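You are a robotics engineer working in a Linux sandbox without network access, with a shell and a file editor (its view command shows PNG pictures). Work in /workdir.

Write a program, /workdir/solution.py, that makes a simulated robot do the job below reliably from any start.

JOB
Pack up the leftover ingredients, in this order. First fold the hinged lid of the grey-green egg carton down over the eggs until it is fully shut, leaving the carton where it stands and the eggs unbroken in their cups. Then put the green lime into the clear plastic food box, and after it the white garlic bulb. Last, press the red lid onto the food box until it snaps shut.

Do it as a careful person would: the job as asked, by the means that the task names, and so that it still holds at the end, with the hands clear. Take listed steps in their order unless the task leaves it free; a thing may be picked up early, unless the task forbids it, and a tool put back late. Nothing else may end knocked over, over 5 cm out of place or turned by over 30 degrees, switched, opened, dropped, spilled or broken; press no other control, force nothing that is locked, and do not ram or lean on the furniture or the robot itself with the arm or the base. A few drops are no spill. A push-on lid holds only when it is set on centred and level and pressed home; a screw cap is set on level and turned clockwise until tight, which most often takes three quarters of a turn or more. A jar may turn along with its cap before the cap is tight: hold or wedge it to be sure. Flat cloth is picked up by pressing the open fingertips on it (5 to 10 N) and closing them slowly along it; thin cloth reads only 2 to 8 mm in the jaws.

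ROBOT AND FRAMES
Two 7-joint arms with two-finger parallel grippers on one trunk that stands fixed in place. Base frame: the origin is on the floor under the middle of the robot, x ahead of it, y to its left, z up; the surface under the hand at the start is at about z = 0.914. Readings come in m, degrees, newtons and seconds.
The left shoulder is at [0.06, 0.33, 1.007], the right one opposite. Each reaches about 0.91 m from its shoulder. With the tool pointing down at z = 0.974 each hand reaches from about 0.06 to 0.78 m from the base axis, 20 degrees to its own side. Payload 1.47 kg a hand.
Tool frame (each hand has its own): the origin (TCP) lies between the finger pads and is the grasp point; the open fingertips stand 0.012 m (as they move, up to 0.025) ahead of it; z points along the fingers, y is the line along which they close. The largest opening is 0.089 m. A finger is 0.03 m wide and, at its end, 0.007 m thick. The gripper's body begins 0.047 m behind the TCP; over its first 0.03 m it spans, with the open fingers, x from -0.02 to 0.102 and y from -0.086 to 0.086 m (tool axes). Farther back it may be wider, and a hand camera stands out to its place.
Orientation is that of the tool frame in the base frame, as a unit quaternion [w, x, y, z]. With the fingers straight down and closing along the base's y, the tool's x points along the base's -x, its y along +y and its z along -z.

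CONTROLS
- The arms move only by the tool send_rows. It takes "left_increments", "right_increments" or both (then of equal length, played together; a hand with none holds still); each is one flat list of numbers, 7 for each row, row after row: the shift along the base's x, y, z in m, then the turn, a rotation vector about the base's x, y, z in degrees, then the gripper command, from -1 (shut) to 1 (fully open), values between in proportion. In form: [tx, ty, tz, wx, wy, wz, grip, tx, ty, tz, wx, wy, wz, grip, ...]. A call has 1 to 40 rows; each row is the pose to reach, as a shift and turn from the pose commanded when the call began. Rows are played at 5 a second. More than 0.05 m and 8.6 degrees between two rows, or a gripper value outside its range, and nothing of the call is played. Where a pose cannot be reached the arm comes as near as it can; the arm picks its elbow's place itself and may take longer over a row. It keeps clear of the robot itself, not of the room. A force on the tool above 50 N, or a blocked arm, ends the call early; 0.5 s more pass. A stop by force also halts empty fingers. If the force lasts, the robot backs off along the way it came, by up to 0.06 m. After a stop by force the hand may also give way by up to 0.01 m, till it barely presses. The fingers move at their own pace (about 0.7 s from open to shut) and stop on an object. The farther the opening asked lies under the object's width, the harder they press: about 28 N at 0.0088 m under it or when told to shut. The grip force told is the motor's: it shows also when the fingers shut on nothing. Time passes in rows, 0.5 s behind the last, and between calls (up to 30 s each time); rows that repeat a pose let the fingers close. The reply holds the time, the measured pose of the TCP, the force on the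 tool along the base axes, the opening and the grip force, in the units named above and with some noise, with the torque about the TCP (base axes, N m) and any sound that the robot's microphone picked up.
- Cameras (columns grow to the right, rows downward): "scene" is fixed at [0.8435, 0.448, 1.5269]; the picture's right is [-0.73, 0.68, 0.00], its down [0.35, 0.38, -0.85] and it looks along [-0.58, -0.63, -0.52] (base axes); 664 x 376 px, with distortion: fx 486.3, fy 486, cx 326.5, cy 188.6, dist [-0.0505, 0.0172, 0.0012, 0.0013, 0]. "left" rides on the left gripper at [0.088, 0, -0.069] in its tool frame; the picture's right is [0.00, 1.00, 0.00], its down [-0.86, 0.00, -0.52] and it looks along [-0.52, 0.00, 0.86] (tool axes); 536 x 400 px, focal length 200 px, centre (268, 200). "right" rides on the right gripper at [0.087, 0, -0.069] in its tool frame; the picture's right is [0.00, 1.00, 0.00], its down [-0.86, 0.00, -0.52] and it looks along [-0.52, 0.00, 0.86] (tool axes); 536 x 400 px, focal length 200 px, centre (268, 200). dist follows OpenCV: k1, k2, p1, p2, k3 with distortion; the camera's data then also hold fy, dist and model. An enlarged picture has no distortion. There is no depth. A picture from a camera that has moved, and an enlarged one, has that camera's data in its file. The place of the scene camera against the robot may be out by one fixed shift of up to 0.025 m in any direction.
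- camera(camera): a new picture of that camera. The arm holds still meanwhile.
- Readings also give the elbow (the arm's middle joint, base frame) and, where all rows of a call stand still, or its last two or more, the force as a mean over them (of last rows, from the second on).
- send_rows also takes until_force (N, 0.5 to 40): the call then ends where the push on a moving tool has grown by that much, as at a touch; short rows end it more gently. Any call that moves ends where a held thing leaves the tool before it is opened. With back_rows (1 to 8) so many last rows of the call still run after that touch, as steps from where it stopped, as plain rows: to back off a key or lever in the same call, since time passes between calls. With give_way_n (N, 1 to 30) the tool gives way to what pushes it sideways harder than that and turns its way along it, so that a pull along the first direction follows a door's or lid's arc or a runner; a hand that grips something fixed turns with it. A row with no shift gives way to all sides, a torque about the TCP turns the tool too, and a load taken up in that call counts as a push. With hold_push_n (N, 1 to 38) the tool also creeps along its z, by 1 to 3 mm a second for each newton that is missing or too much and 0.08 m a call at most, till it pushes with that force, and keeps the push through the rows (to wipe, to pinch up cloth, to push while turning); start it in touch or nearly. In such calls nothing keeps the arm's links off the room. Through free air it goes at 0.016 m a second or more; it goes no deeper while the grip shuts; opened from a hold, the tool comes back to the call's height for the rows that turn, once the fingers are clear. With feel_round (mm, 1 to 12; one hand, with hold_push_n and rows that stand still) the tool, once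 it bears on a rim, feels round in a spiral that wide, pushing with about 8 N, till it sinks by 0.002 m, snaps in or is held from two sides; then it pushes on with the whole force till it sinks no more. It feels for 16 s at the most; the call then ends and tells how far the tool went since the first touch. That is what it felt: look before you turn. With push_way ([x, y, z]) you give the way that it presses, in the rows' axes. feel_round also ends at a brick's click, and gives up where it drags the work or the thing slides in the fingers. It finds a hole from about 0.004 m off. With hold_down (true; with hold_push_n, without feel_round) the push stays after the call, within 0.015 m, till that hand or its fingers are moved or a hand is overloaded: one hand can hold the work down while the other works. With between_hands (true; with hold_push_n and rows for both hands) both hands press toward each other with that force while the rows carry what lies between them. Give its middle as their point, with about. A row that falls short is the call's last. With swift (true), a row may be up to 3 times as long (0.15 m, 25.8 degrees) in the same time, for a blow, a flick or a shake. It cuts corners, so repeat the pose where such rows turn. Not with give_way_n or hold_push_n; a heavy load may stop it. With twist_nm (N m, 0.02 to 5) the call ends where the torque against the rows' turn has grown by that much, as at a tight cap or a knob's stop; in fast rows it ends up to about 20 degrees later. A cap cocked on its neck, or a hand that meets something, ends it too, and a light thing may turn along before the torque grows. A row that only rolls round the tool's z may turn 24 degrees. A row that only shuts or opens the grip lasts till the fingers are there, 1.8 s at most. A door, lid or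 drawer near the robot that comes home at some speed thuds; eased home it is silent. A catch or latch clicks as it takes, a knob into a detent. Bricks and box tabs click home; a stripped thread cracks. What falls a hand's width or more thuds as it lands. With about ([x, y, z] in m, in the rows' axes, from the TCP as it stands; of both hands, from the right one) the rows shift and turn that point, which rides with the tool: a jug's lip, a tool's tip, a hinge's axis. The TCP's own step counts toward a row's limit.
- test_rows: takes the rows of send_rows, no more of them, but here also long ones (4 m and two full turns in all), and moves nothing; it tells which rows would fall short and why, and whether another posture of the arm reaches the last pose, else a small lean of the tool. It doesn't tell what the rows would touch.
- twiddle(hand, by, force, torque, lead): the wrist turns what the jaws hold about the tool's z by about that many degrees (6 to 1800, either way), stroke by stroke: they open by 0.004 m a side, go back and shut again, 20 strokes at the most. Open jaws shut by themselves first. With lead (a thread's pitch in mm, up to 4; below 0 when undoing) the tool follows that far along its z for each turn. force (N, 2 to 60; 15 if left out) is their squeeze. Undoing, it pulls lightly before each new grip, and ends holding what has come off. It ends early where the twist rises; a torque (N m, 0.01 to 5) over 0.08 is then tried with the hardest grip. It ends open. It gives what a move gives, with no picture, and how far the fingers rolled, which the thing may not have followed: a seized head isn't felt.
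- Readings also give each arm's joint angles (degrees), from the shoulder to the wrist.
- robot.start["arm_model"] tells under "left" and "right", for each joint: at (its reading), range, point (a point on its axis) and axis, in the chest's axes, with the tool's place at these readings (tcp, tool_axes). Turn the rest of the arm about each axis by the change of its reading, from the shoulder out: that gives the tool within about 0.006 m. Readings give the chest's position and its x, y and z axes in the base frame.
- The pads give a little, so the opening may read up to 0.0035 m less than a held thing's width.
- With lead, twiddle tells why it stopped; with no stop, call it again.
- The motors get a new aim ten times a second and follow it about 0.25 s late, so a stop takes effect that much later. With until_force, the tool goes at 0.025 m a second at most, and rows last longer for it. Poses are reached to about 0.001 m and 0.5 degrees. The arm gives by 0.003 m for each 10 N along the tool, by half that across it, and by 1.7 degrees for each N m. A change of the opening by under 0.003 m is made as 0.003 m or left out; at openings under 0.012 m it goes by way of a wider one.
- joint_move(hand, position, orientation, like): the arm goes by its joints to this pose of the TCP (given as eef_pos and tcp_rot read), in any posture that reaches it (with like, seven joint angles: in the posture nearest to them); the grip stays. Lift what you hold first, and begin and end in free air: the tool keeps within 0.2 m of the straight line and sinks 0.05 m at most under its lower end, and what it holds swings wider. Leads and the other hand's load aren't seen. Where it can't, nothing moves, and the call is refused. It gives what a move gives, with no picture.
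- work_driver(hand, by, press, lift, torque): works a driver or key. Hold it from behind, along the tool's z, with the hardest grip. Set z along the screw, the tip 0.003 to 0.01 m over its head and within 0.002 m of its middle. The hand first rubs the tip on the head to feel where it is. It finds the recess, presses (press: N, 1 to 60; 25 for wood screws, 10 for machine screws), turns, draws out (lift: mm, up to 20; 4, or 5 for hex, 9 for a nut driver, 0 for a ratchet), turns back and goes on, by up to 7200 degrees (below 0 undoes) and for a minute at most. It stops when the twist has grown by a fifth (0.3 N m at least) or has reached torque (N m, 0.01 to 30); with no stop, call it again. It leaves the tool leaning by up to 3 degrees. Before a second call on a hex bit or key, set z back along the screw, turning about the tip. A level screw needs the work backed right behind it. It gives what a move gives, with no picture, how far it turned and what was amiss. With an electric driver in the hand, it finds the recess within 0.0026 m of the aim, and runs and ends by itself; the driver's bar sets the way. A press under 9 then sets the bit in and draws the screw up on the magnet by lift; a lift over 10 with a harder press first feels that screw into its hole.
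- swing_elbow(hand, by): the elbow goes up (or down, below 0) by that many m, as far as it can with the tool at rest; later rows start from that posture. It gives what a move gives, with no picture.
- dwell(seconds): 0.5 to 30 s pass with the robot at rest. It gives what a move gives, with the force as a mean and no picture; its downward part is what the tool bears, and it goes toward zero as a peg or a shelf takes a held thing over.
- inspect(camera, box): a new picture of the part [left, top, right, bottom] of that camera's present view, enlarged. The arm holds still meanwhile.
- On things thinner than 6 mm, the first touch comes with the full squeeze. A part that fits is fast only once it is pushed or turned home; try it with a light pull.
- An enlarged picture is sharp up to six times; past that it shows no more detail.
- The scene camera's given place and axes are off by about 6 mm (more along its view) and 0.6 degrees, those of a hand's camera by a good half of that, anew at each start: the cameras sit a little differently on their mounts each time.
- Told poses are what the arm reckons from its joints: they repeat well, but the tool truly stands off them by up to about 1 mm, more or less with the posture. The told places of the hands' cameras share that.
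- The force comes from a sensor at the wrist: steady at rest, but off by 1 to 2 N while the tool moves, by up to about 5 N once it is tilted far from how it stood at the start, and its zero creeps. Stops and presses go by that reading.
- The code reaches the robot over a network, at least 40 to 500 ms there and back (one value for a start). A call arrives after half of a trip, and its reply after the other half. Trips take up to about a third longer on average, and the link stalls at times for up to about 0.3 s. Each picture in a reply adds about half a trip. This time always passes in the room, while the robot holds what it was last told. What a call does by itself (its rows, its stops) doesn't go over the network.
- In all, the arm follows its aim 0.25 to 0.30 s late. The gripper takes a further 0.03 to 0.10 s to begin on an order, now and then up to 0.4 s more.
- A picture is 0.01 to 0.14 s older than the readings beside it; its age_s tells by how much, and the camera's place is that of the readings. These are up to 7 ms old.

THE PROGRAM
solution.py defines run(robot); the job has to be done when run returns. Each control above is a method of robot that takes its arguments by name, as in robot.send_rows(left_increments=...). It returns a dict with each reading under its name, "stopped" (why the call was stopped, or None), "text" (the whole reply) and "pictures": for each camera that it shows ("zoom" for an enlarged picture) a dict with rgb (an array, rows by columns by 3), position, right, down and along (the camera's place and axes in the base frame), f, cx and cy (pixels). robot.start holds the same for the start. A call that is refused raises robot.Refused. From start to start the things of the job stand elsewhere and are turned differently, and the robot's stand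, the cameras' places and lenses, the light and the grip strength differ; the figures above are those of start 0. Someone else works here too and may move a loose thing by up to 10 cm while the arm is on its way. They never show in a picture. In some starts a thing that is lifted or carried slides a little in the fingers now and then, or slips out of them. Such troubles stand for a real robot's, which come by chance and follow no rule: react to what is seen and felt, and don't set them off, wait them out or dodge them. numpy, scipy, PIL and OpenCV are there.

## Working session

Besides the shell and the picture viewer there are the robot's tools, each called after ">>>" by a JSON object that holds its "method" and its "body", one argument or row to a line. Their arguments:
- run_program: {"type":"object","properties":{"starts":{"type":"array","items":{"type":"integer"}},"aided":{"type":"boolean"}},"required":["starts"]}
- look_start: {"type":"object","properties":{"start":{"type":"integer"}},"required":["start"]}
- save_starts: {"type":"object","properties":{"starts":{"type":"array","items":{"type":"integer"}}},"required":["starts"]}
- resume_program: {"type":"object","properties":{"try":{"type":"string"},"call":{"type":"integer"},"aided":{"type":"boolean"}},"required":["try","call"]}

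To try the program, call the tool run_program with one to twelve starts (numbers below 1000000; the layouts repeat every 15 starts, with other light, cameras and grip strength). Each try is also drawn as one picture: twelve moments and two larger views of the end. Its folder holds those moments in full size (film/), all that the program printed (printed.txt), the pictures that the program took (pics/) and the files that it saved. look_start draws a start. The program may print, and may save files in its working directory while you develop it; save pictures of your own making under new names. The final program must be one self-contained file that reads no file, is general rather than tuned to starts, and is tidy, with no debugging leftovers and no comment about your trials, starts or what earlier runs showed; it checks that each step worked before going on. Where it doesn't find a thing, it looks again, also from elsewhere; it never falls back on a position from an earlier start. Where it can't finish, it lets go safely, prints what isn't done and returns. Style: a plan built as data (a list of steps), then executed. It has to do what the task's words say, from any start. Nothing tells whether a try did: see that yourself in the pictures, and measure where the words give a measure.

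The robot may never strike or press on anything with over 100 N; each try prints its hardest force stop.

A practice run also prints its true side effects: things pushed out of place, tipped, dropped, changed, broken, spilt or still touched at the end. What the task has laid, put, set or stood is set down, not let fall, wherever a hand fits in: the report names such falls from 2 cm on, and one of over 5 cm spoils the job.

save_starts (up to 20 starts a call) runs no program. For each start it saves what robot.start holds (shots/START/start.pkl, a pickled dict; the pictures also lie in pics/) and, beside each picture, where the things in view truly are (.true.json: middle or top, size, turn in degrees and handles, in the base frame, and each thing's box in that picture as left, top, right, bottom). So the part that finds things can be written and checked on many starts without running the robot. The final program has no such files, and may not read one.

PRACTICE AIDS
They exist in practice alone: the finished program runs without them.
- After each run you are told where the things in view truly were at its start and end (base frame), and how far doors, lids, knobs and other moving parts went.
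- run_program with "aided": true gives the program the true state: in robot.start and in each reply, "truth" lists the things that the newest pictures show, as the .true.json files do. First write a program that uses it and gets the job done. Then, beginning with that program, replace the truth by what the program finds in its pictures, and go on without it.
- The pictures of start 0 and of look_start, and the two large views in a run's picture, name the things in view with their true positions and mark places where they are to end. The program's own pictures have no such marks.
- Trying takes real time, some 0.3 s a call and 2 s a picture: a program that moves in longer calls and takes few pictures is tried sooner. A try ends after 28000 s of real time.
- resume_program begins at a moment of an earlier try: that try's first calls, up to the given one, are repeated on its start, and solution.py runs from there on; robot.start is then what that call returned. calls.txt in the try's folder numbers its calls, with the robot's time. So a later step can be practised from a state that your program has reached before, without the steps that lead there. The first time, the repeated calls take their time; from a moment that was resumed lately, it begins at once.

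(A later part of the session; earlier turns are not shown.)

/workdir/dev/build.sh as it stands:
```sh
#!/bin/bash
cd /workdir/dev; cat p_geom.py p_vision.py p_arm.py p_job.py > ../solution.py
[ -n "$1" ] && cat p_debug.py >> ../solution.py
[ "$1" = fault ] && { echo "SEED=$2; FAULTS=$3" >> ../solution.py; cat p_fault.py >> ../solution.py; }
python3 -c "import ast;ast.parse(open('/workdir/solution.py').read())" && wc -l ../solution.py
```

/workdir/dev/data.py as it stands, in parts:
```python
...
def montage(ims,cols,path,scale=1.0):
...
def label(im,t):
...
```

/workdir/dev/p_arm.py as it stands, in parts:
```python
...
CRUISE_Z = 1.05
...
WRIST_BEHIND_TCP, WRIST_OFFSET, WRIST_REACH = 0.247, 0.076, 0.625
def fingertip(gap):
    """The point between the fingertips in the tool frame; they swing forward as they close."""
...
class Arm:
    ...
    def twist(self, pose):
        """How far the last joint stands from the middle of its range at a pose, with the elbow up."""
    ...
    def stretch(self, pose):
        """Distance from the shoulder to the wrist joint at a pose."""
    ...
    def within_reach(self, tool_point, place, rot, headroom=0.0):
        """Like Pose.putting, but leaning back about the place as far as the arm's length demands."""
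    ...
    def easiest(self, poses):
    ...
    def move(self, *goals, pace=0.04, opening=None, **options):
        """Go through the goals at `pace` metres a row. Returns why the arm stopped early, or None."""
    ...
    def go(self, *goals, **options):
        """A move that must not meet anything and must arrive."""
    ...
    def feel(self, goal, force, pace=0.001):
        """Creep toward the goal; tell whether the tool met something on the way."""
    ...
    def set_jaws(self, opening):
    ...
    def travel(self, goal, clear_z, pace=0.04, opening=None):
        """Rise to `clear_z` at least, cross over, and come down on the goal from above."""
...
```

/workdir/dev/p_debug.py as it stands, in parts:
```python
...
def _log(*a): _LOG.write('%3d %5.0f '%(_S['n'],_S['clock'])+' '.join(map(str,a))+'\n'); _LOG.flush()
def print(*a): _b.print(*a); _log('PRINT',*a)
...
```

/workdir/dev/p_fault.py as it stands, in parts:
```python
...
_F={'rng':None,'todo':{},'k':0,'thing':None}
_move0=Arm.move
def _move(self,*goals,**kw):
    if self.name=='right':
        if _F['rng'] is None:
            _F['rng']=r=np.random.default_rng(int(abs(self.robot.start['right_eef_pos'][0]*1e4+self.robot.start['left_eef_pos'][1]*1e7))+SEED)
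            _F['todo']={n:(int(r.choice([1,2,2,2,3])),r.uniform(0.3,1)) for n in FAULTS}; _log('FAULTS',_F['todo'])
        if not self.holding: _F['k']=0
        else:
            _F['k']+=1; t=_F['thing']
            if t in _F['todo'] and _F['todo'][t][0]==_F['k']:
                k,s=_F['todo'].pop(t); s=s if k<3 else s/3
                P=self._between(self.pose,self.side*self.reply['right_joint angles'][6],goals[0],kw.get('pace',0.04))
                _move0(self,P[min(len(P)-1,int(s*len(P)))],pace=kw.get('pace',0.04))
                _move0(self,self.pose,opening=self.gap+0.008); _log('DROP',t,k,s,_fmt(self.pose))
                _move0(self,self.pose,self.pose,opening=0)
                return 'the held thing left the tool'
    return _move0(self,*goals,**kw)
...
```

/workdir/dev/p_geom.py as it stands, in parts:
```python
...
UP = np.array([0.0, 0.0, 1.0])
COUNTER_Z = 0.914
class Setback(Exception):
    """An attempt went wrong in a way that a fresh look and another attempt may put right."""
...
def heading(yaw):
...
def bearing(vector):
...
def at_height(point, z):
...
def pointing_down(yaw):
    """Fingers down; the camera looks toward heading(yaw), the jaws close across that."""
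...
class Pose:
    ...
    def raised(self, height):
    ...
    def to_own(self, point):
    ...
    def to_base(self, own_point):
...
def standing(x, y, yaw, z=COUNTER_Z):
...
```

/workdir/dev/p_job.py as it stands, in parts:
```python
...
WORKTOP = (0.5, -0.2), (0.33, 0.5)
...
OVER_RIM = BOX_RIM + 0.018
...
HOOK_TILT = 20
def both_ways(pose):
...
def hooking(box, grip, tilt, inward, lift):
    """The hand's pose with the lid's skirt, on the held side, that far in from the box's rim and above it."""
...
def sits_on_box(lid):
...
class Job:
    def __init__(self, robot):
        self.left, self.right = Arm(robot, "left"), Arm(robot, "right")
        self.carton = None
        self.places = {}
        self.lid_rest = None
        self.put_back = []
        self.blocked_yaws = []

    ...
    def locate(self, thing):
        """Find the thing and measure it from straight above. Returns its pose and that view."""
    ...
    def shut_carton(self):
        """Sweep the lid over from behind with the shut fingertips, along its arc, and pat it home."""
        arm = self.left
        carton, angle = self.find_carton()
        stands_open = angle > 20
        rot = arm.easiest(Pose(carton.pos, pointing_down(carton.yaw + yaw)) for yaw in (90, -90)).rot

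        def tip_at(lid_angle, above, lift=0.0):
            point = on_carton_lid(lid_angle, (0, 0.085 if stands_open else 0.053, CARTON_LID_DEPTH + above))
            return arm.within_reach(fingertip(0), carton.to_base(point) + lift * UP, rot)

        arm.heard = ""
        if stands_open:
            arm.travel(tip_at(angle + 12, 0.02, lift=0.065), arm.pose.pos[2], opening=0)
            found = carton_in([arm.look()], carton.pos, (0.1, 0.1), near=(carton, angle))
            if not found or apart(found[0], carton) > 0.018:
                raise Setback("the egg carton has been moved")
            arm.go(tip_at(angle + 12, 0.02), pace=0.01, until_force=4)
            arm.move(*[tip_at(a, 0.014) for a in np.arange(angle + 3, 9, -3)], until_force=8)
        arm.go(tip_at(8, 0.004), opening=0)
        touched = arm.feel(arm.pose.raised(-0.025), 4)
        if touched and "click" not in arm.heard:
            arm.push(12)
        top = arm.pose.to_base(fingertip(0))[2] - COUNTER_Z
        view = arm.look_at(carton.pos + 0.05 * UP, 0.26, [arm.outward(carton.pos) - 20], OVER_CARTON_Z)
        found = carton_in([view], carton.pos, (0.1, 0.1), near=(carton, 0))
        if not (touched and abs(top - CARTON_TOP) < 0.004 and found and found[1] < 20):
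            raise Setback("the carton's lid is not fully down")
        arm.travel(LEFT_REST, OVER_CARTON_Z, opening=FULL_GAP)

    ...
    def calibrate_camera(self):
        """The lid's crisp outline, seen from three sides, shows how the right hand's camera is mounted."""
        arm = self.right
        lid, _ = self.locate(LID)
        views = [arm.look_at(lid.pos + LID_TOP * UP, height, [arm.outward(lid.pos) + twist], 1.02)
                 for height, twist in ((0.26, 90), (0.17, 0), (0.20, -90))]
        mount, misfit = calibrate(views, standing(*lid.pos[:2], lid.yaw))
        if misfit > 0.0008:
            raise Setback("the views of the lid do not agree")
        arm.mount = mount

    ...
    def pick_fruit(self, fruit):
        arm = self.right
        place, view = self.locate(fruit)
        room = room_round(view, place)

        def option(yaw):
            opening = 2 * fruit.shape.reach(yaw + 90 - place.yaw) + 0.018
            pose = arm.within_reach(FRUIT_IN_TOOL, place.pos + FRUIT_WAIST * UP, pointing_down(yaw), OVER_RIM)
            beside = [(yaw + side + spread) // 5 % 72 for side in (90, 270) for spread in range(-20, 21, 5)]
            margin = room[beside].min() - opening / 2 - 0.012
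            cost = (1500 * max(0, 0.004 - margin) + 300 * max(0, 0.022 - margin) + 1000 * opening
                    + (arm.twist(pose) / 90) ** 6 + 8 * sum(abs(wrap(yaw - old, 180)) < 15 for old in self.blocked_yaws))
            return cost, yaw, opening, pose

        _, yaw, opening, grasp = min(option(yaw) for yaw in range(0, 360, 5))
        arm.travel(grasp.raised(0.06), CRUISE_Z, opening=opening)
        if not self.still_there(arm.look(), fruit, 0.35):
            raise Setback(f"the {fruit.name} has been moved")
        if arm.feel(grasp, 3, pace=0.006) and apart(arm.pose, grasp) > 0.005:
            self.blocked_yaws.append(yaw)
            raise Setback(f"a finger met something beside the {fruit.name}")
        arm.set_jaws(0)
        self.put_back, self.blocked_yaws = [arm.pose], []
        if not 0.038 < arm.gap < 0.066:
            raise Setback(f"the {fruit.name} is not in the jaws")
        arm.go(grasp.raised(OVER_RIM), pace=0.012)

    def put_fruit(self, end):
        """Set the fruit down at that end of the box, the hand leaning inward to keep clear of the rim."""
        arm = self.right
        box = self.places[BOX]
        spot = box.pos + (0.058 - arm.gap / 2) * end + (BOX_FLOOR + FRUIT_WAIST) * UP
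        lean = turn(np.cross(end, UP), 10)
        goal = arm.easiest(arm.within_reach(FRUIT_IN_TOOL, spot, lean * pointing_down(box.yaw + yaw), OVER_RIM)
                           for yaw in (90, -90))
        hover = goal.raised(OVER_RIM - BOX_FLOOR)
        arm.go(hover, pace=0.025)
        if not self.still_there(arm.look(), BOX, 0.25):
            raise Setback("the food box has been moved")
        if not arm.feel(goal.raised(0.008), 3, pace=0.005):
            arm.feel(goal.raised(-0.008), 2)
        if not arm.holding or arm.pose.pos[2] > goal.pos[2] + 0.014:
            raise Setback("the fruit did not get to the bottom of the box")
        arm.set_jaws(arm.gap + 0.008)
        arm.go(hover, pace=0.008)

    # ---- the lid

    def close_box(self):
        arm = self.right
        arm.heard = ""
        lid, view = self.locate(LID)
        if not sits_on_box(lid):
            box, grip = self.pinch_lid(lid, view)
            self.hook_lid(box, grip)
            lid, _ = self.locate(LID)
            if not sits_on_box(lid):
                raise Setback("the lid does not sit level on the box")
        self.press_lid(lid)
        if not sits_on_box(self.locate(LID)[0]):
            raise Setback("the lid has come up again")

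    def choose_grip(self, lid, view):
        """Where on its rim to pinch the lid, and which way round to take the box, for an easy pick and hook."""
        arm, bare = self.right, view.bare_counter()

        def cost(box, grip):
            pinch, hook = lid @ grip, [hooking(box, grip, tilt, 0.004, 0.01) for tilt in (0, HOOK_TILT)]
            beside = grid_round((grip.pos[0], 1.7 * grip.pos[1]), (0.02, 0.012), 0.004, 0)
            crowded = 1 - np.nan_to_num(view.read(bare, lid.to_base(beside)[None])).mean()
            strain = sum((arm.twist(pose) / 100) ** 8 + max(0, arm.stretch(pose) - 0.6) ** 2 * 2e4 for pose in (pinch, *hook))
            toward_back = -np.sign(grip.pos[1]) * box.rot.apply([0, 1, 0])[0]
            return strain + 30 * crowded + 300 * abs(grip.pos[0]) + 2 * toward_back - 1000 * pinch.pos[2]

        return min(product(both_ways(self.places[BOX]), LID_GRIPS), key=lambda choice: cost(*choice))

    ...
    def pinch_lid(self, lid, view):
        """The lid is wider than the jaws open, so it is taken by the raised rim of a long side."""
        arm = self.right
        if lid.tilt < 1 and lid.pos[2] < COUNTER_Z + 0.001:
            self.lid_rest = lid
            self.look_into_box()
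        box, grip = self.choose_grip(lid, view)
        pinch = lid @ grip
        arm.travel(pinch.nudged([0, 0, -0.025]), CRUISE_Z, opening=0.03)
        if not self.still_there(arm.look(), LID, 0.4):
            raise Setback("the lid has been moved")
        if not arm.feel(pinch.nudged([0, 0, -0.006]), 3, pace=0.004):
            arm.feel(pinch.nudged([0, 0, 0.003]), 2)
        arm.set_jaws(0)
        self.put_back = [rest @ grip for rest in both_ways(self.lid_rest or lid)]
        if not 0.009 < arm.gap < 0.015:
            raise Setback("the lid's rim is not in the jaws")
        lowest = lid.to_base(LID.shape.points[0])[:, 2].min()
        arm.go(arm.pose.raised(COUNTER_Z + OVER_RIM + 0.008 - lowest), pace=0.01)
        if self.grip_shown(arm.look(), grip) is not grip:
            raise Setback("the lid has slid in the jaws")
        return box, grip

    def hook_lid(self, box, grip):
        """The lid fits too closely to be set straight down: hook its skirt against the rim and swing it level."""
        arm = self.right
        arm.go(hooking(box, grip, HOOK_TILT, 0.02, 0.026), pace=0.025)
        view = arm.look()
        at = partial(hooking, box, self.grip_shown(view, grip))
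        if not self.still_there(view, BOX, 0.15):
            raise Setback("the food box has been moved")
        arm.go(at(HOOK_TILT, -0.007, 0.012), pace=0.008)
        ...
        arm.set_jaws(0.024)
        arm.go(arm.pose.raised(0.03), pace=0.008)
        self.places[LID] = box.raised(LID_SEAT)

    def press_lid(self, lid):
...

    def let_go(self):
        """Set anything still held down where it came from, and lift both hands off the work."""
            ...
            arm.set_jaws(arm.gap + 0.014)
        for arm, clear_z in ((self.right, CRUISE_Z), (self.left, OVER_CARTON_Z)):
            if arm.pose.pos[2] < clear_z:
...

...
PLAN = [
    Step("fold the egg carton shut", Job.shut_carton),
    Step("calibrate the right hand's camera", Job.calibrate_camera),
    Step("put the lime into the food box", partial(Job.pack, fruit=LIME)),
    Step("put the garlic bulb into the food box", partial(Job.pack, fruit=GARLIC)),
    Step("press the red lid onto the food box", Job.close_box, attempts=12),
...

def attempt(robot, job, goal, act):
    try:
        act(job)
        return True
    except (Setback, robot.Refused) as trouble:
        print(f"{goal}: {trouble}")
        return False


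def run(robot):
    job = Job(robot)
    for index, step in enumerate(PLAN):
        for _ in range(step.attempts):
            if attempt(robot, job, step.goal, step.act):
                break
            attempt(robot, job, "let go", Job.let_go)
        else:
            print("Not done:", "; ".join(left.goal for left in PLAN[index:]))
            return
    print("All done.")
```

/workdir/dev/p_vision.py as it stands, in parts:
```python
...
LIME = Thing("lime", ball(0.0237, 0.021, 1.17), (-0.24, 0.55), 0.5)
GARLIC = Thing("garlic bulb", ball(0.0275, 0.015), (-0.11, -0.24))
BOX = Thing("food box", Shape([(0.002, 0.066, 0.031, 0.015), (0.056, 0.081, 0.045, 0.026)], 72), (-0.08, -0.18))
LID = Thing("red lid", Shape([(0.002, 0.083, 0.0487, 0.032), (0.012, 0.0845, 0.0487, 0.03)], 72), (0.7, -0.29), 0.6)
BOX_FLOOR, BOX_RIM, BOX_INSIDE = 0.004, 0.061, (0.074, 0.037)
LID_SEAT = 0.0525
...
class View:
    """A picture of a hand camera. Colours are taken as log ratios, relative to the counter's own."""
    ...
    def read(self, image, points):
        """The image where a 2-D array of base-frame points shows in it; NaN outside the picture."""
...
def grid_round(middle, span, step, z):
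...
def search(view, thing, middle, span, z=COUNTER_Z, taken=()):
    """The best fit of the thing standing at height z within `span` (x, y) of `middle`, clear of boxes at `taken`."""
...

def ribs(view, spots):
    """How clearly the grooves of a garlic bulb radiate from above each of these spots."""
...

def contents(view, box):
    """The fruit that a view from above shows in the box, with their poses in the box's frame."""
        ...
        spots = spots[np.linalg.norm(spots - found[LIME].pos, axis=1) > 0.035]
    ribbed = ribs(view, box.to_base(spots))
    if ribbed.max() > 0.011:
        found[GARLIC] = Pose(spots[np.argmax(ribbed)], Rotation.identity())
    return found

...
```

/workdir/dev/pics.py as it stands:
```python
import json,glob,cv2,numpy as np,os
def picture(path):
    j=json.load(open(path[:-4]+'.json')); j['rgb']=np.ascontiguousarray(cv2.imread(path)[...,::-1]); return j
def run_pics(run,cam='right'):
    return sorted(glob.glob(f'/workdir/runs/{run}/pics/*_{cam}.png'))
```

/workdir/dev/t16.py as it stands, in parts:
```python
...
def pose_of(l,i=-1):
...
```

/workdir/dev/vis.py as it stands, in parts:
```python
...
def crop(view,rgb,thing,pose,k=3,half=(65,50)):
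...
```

View /workdir/runs/021_start46/film.png

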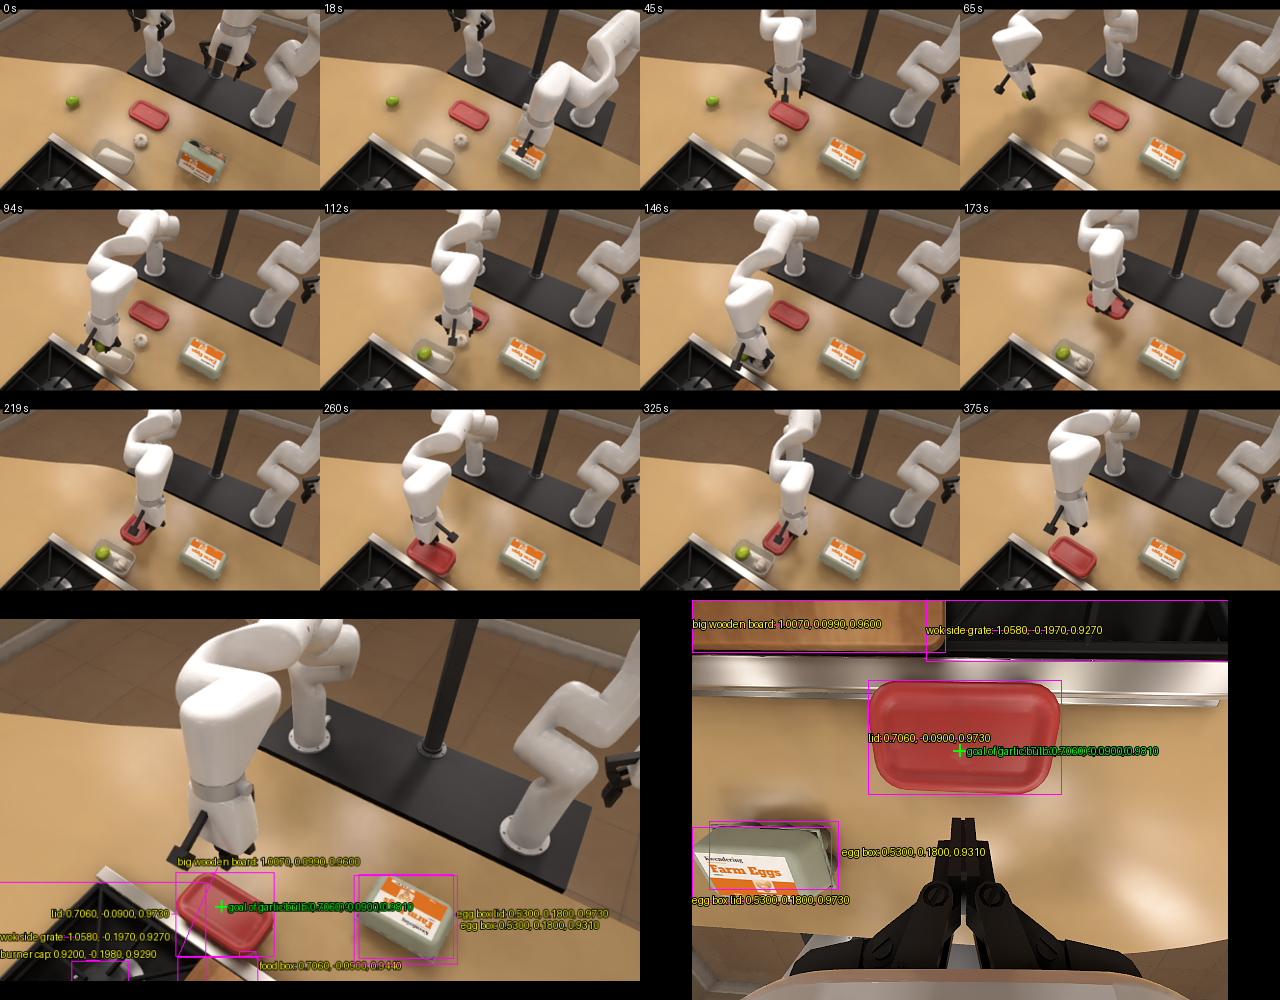

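```bash
cd /workdir/dev; cat > t18.py <<'E'
from t16 import *
def timeline(run,key):
    """shots with the latest truth"""
    fs=run_pics(run,'right')[1:]; k=-1; out=[]; mount=np.zeros(6); T={}
    tan=View(picture(run_pics(run,'right')[0]),np.zeros(6)).tan; prev=None
    for l in open(f'/workdir/runs/{run}/log.txt'):
        if "! right" in l and "'taken'" in l: k+=1
        if 'calibrate  ->' in l: mount=np.array([float(x) for x in re.search(r'\[\[(.*?)\]',l)[1].split()])
        m=re.search(r'truth (.*?) \[(.*?)\] (\S+) (\S+)',l)
        if m: T[m[1]]=(np.array(eval('['+m[2]+']')),float(m[3]),float(m[4]))
        if key in l:
            p=picture(fs[k]); out.append((View(p,mount,tan),p['rgb'],l,dict(T),prev))
        prev=l
    return out
if __name__=='__main__':
    ims=[]
    for run in sorted(r for r in os.listdir('../runs') if r[:3] in('021',)):
        seen=set()
        for v,rgb,l,T,prev in timeline(run,'contents'):
            box=pose_of(prev); g=T['garlic bulb']; inb=(np.abs(box.to_own(g[0])[:2])<(0.07,0.04)).all()
            spots=grid_round((0, 0), (0.05, 0.012), 0.002, BOX_FLOOR); c=contents(v,box)
            if LIME in c: spots = spots[np.linalg.norm(spots - c[LIME].pos, axis=1) > 0.035]
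            r=ribs(v,box.to_base(spots)).max()
            print(run,l.split()[0],'in' if inb else '--','tilt',g[2],'ribs %.4f'%r,'lime' if LIME in c else '',(np.abs(box.to_own(T['lime'][0])[:2])<(0.07,0.04)).all())
            if inb and g[2]>15 and g[2] not in seen: seen.add(g[2]); ims.append(label(crop(v,rgb,BOX,box,k=2,half=(100,70)),'%s %.3f'%(run[-2:],r)))
        for v,rgb,l,T,prev in timeline(run,'recognise garlic'):
            g=T['garlic bulb']
            if g[2]>15 and 'None' not in l: print('   counter',run,g,l.strip()); ims.append(label(crop(v,rgb,GARLIC,pose_of(l),k=2,half=(100,70)),l.split()[6]))
    montage(ims,3,'/tmp/a.png')
E
python3 t18.py | awk '{print}' | grep -v "tilt 0.0 ribs 0.00[0-6]" | head -80
```

```text
021_start30 102 in tilt 0.0 ribs 0.0162 lime True
021_start30 107 in tilt 0.0 ribs 0.0153 lime True
021_start30 144 in tilt 0.0 ribs 0.0204 lime True
021_start46 71 -- tilt 131.0 ribs 0.0018 lime True
021_start46 89 in tilt 131.0 ribs 0.0128 lime True
021_start46 93 in tilt 131.0 ribs 0.0125 lime True
021_start46 112 in tilt 131.0 ribs 0.0143 lime True
021_start46 137 in tilt 131.0 ribs 0.0132 lime True
021_start46 183 in tilt 131.0 ribs 0.0132 lime True
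   counter 021_start46 (array([ 0.561, -0.079,  0.932]), 7.0, 131.0) 73   127 recognise garlic bulb -> 0.48 (0.5582 -0.0892 0.9140 y45.8 t0.0)
   counter 021_start46 (array([ 0.561, -0.079,  0.932]), 7.0, 131.0) 75   130 recognise garlic bulb -> 0.89 (0.5599 -0.0848 0.9140 y144.4 t0.0)
021_start47 73 in tilt 0.0 ribs 0.0215 lime True
021_start47 77 in tilt 0.0 ribs 0.0222 lime True
021_start48 92 in tilt 0.0 ribs 0.0214 lime True
021_start48 97 in tilt 0.0 ribs 0.0213 lime True
021_start49 70 -- tilt 0.0 ribs 0.0074 lime True
021_start49 85 in tilt 0.0 ribs 0.0240 lime True
021_start49 90 in tilt 0.0 ribs 0.0255 lime True
021_start50 72 in tilt 0.0 ribs 0.0257 lime True
021_start50 77 in tilt 0.0 ribs 0.0253 lime True
021_start51 57 in tilt 0.0 ribs 0.0228 lime True
021_start51 62 in tilt 0.0 ribs 0.0214 lime True
021_start52 90 in tilt 0.0 ribs 0.0223 lime True
021_start52 95 in tilt 0.0 ribs 0.0239 lime True
021_start53 87 in tilt 0.0 ribs 0.0211 lime True
021_start53 92 in tilt 0.0 ribs 0.0195 lime True
021_start54 85 in tilt 0.0 ribs 0.0187 lime True
021_start54 89 in tilt 0.0 ribs 0.0199 lime True
021_start55 58 in tilt 0.0 ribs 0.0244 lime True
021_start55 63 in tilt 0.0 ribs 0.0232 lime True
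021_start55 77 in tilt 0.0 ribs 0.0207 lime True
021_start56 71 in tilt 0.0 ribs 0.0186 lime True
021_start56 76 in tilt 0.0 ribs 0.0184 lime True
```

View /tmp/a.png

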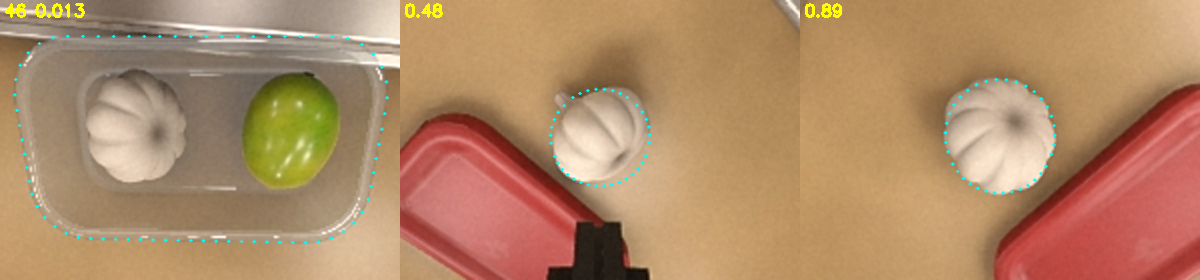

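```bash
cd /workdir/dev; cat > t19.py <<'E'
from t18 import *
def whiteness(v): return (v.brightness-v.colour.sum(axis=-1)).astype(np.float32)
def bulb(view, spots, d=0.003, cap=0.15, radius=0.026):
    round_=np.array([heading(a) for a in range(0,360,10)])
    W=whiteness(view)
    inner,outer=(view.read(W, spots[:,None]+(radius+e)*round_+0.02*UP) for e in (-d,d))
    return np.clip(np.nan_to_num(inner-outer),-cap,cap).mean(axis=1)/cap
D=[]
for run in sorted(r for r in os.listdir('../runs') if r[:3] in('015','016','021')):
    for v,rgb,l,T,prev in timeline(run,'contents'):
        box=pose_of(prev); g=T['garlic bulb']; inb=(np.abs(box.to_own(g[0])[:2])<(0.07,0.04)).all()
        spots=grid_round((0, 0), (0.05, 0.012), 0.002, BOX_FLOOR)
        m=re.search(r'lime:\((\S+) (\S+)',l)
        if m: spots = spots[np.hypot(spots[:,0]-float(m[1]),spots[:,1]-float(m[2])) > 0.035]
        D.append((run,l.split()[0],inb,v,box.to_base(spots),g))
for kw in (dict(),dict(d=0.002),dict(d=0.004),dict(cap=0.1),dict(cap=0.25),dict(d=0.004,cap=0.25),dict(radius=0.0275,d=0.004,cap=0.2)):
    S=[(bulb(v,sp,**kw).max(),run,n,inb) for run,n,inb,v,sp,g in D]
    print(kw,'in',[('%.2f'%s,r[-2:]) for s,r,n,i in sorted(S) if i][:5],'out',[('%.2f'%s,r[-2:]) for s,r,n,i in sorted(S) if not i][-5:])
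print(len(D),sum(d[2] for d in D))
E
python3 t19.py
```

```text
{} in [('0.80', '53'), ('0.82', '44'), ('0.82', '53'), ('0.84', '52'), ('0.84', '44')] out [('0.43', '53'), ('0.45', '28'), ('0.45', '44'), ('0.47', '44'), ('0.47', '44')]
{'d': 0.002} in [('0.70', '44'), ('0.73', '44'), ('0.73', '53'), ('0.77', '53'), ('0.78', 't8')] out [('0.39', '44'), ('0.39', '52'), ('0.40', '53'), ('0.41', '31'), ('0.41', '53')]
{'d': 0.004} in [('0.84', '52'), ('0.86', '53'), ('0.86', '53'), ('0.88', '52'), ('0.91', '44')] out [('0.47', '55'), ('0.47', '44'), ('0.48', '28'), ('0.50', '44'), ('0.51', '44')]
{'cap': 0.1} in [('0.84', '53'), ('0.85', '53'), ('0.87', '44'), ('0.90', '44'), ('0.90', '52')] out [('0.47', '55'), ('0.47', '44'), ('0.48', '28'), ('0.50', '44'), ('0.51', '44')]
{'cap': 0.25} in [('0.68', '44'), ('0.70', '44'), ('0.72', '53'), ('0.74', '53'), ('0.74', '52')] out [('0.36', '53'), ('0.37', '31'), ('0.37', '53'), ('0.39', '53'), ('0.39', '53')]
{'d': 0.004, 'cap': 0.25} in [('0.76', '52'), ('0.79', '52'), ('0.79', '44'), ('0.81', '44'), ('0.81', '53')] out [('0.40', '53'), ('0.41', '53'), ('0.41', '50'), ('0.41', '53'), ('0.42', '53')]
{'radius': 0.0275, 'd': 0.004, 'cap': 0.2} in [('0.65', '52'), ('0.65', '52'), ('0.70', '53'), ('0.71', '44'), ('0.72', '53')] out [('0.42', '44'), ('0.43', '52'), ('0.43', '44'), ('0.43', '31'), ('0.44', '53')]
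162 63
```

```bash
cd /workdir/dev; python3 - <<'E'
def sub(s,a,b):
    assert s.count(a)==1,(s.count(a),a)
    return s.replace(a,b)
s=open('p_vision.py').read()
old=s[s.index('def ribs(view, spots):'):s.index('def contents(view, box):')]
s=sub(s,old,'''def white_bulb(view, spots):
    """For each spot, the share of a bulb's outline round it along which the picture is whiter inside than out."""
    whiteness = view.brightness - view.colour.sum(axis=-1)
    round_ = np.array([heading(angle) for angle in range(0, 360, 10)])
    inner, outer = (view.read(whiteness, spots[:, None] + radius * round_ + 0.02 * UP) for radius in (0.022, 0.030))
    return np.clip(np.nan_to_num(inner - outer) / 0.15, -1, 1).mean(axis=1)


''')
s=sub(s,'''    ribbed = ribs(view, box.to_base(spots))
    if ribbed.max() > 0.011:
        found[GARLIC] = Pose(spots[np.argmax(ribbed)], Rotation.identity())
''','''    shares = white_bulb(view, box.to_base(spots))
    if shares.max() > 0.67:
        found[GARLIC] = Pose(spots[np.argmax(shares)], Rotation.identity())
''')
open('p_vision.py','w').write(s)

s=open('p_job.py').read()
s=sub(s,"found and found[1] < 20)","found and found[1] < 40)")
s=sub(s,"        self.put_back = []\n","        self.carried, self.put_back = None, []\n")
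s=sub(s,"        self.put_back, self.blocked_yaws = [arm.pose], []\n","        self.carried, self.put_back, self.blocked_yaws = fruit, [arm.pose], []\n")
s=sub(s,"""        arm.set_jaws(arm.gap + 0.008)
        arm.go(hover, pace=0.008)
""","""        arm.set_jaws(arm.gap + 0.008)
        self.carried = None
        arm.go(hover, pace=0.008)
""")
s=sub(s,"""        arm = self.right
        arm.heard = ""
        lid, view = self.locate(LID)
        if not sits_on_box(lid):
            box, grip""","""        lid, view = self.locate(LID)
        if lid.tilt > 35:
            self.lay_lid_flat(lid)
            raise Setback("the lid leaned on the box")
        if not sits_on_box(lid):
            self.right.heard = ""
            box, grip""")
s=sub(s,"""    def choose_grip(self, lid, view):""",'''    def lay_lid_flat(self, lid):
        """Push a lid that leans on the box along it, toward the open worktop, until it comes clear."""
        arm = self.right
        facing = bearing(lid.rot.apply(UP))
        way = max((heading(facing + 90), heading(facing - 90)), key=lambda way: way[:2] @ (WORKTOP[0] - lid.pos[:2]))

        def tip_at(along, yaw):
            place = at_height(lid.pos + 0.015 * heading(facing) + along * way, COUNTER_Z + 0.03)
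            return arm.within_reach(fingertip(0), place, pointing_down(facing + yaw), 0.08)

        start, end = min(((tip_at(-0.11, yaw), tip_at(0.07, yaw)) for yaw in (0, 180)),
                         key=lambda stroke: abs(arm.twist(stroke[0])))
        arm.travel(start.raised(0.08), CRUISE_Z, opening=0)
        if arm.feel(start, 3, pace=0.005):
            arm.go(arm.pose.raised(0.005))
        arm.feel(end, 6, pace=0.005)
        self.places[LID] = standing(*(lid.pos + 0.15 * way)[:2], lid.yaw)

    def choose_grip(self, lid, view):''')
s=sub(s,"""            strain = sum((arm.twist(pose) / 100) ** 8 + max(0, arm.stretch(pose) - 0.6) ** 2 * 2e4 for pose in (pinch, *hook))
""","""            strain = sum((arm.twist(pose) / 100) ** 8 + 1e5 * max(0, arm.stretch(pose) - WRIST_REACH) ** 2
                         for pose in (pinch, *hook))
""")
s=sub(s,"""        pinch = lid @ grip
        arm.travel(pinch.nudged""","""        pinch = arm.within_reach(fingertip(0.03), (lid @ grip).to_base(fingertip(0.03)), (lid @ grip).rot)
        arm.travel(pinch.nudged""")
s=sub(s,"        self.put_back = [rest @ grip for rest in both_ways(self.lid_rest or lid)]\n","        self.carried, self.put_back = LID, [rest @ grip for rest in both_ways(self.lid_rest or lid)]\n")
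s=sub(s,"hooking(box, grip, HOOK_TILT, 0.02, 0.026)","hooking(box, grip, HOOK_TILT, 0.005, 0.026)")
s=sub(s,"""        arm.go(arm.pose.raised(0.03), pace=0.008)
        self.places[LID] = box.raised(LID_SEAT)
""","""        self.carried, self.places[LID] = None, box.raised(LID_SEAT)
        arm.go(arm.pose.raised(0.03), pace=0.008)
""")
old=s[s.index('    def let_go(self):'):s.index('        for arm, clear_z in ((self.right')]
s=sub(s,old,'''    def put_down(self):
        """Set what the right hand holds down where it came from."""
        arm = self.right
        rest = arm.easiest(self.put_back)
        if np.linalg.norm((arm.pose.pos - rest.pos)[:2]) > 0.01:
            arm.travel(rest.raised(OVER_RIM), rest.pos[2] + OVER_RIM + 0.008, pace=0.025)
        if arm.pose.pos[2] < rest.pos[2] + 0.015 or not arm.feel(rest.raised(0.015), 3, pace=0.005):
            arm.feel(rest.raised(-0.005), 2)
        arm.set_jaws(arm.gap + 0.014)

    def let_go(self):
        """Empty the hands and lift them off the work. What was carried is looked for under the hand next."""
        if self.carried:
            if self.right.holding:
                self.put_down()
            self.places[self.carried] = standing(*self.right.pose.pos[:2], self.right.pose.yaw)
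            self.carried = None
''')
old=s[s.index('def attempt(robot'):]
s=sub(s,old,'''def attempt(robot, job, goal, act, attempts, recover=lambda: None):
    for _ in range(attempts):
        try:
            act(job)
            return True
        except (Setback, robot.Refused) as trouble:
            print(f"{goal}: {trouble}")
            recover()
    return False


def run(robot):
    job = Job(robot)
    get_clear = partial(attempt, robot, job, "let go", Job.let_go, 3)
    for index, step in enumerate(PLAN):
        if not attempt(robot, job, step.goal, step.act, step.attempts, get_clear):
            print("Not done:", "; ".join(left.goal for left in PLAN[index:]))
            return
    print("All done.")
''')
open('p_job.py','w').write(s)
E
sed -i 's/r.choice(\[1,2,2,2,3\])/r.choice([2,2,2,3])/; s/r.uniform(0.3,1)/r.uniform(0.5,1)/' p_fault.py
./build.sh fault 2 "['lime','garlic bulb','lid']"; sed -n '/def let_go/,/^@data/p' p_job.py; grep -n "DROP" ../runs/021_start5[01]/log.txt
```

```text
1035 ../solution.py
    def let_go(self):
        """Empty the hands and lift them off the work. What was carried is looked for under the hand next."""
        if self.carried:
            if self.right.holding:
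                self.put_down()
            self.places[self.carried] = standing(*self.right.pose.pos[:2], self.right.pose.yaw)
            self.carried = None
        for arm, clear_z in ((self.right, CRUISE_Z), (self.left, OVER_CARTON_Z)):
            if arm.pose.pos[2] < clear_z:
                arm.move(arm.pose.raised(clear_z - arm.pose.pos[2]), pace=0.01)


@dataclass
../runs/021_start50/log.txt:37: 35    77 DROP lime 2 0.7465717662867333 (0.6059 -0.1406 1.0262 y20.8 t7.8)
../runs/021_start50/log.txt:71: 68   138 DROP garlic bulb 2 0.9503712842813223 (0.6066 -0.0391 1.0261 y6.4 t9.5)
../runs/021_start50/log.txt:96: 88   170 DROP lid 3 0.15537921344971992 (0.5688 -0.0710 1.0343 y95.8 t20.2)
../runs/021_start51/log.txt:37: 36    78 DROP lime 2 0.9582717101842917 (0.5883 -0.2283 1.0257 y-42.9 t10.0)
../runs/021_start51/log.txt:55: 53    99 DROP garlic bulb 3 0.2880833770657589 (0.6299 -0.1836 1.0033 y-43.3 t10.0)
../runs/021_start51/log.txt:80: 73   128 DROP lid 3 0.2322705607449288 (0.5791 -0.1755 1.0348 y47.0 t20.1)
```

```bash
cd /workdir/dev; python3 - <<'E'
def sub(s,a,b):
    assert s.count(a)==1,(s.count(a),a)
    return s.replace(a,b)
s=open('p_job.py').read()
old=s[s.index('        rest = arm.easiest(self.put_back)'):s.index('    def let_go(self):')]
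s=sub(s,old,'''        rest = arm.easiest(self.put_back)
        if np.linalg.norm((arm.pose.pos - rest.pos)[:2]) > 0.01:
            over = rest.raised(OVER_RIM + 0.008)
            arm.move(arm.pose.raised(max(0, over.pos[2] - arm.pose.pos[2])), over, pace=0.02)
        if arm.holding:
            if arm.pose.pos[2] < rest.pos[2] + 0.015 or not arm.feel(rest.raised(0.015), 3, pace=0.005):
                arm.feel(rest.raised(-0.005), 2)
            arm.set_jaws(arm.gap + 0.014)

''')
old=s[s.index('def attempt(robot'):]
s=sub(s,old,'''def attempt(robot, job, goal, act):
    try:
        act(job)
        return True
    except (Setback, robot.Refused) as trouble:
        print(f"{goal}: {trouble}")
        return False


def run(robot):
    job = Job(robot)
    for index, step in enumerate(PLAN):
        for _ in range(step.attempts):
            if attempt(robot, job, step.goal, step.act):
                break
            attempt(robot, job, "let go", Job.let_go)
        else:
            print("Not done:", "; ".join(left.goal for left in PLAN[index:]))
            return
    print("All done.")
''')
open('p_job.py','w').write(s)
s=open('p_fault.py').read()
s=sub(s,"""                _move0(self,self.pose,opening=self.gap+0.008)""","""                if SCATTER and t=='lid':
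                    d=_F['rng'].uniform(0.02,0.05)*heading(_F['rng'].uniform(0,360)); _move0(self,Pose(self.pose.pos+d,self.pose.rot))
                _move0(self,self.pose,opening=self.gap+(0.008 if t!='lid' else 0.003))""")
s=sub(s,"; _log('FAULTS'","; SCATTER and _F['todo'].update(lid=(2,0.99)); _log('FAULTS'")
open('p_fault.py','w').write(s)
E
./build.sh fault 3 "['lid']; SCATTER=1"
```

```text
1040 ../solution.py
```

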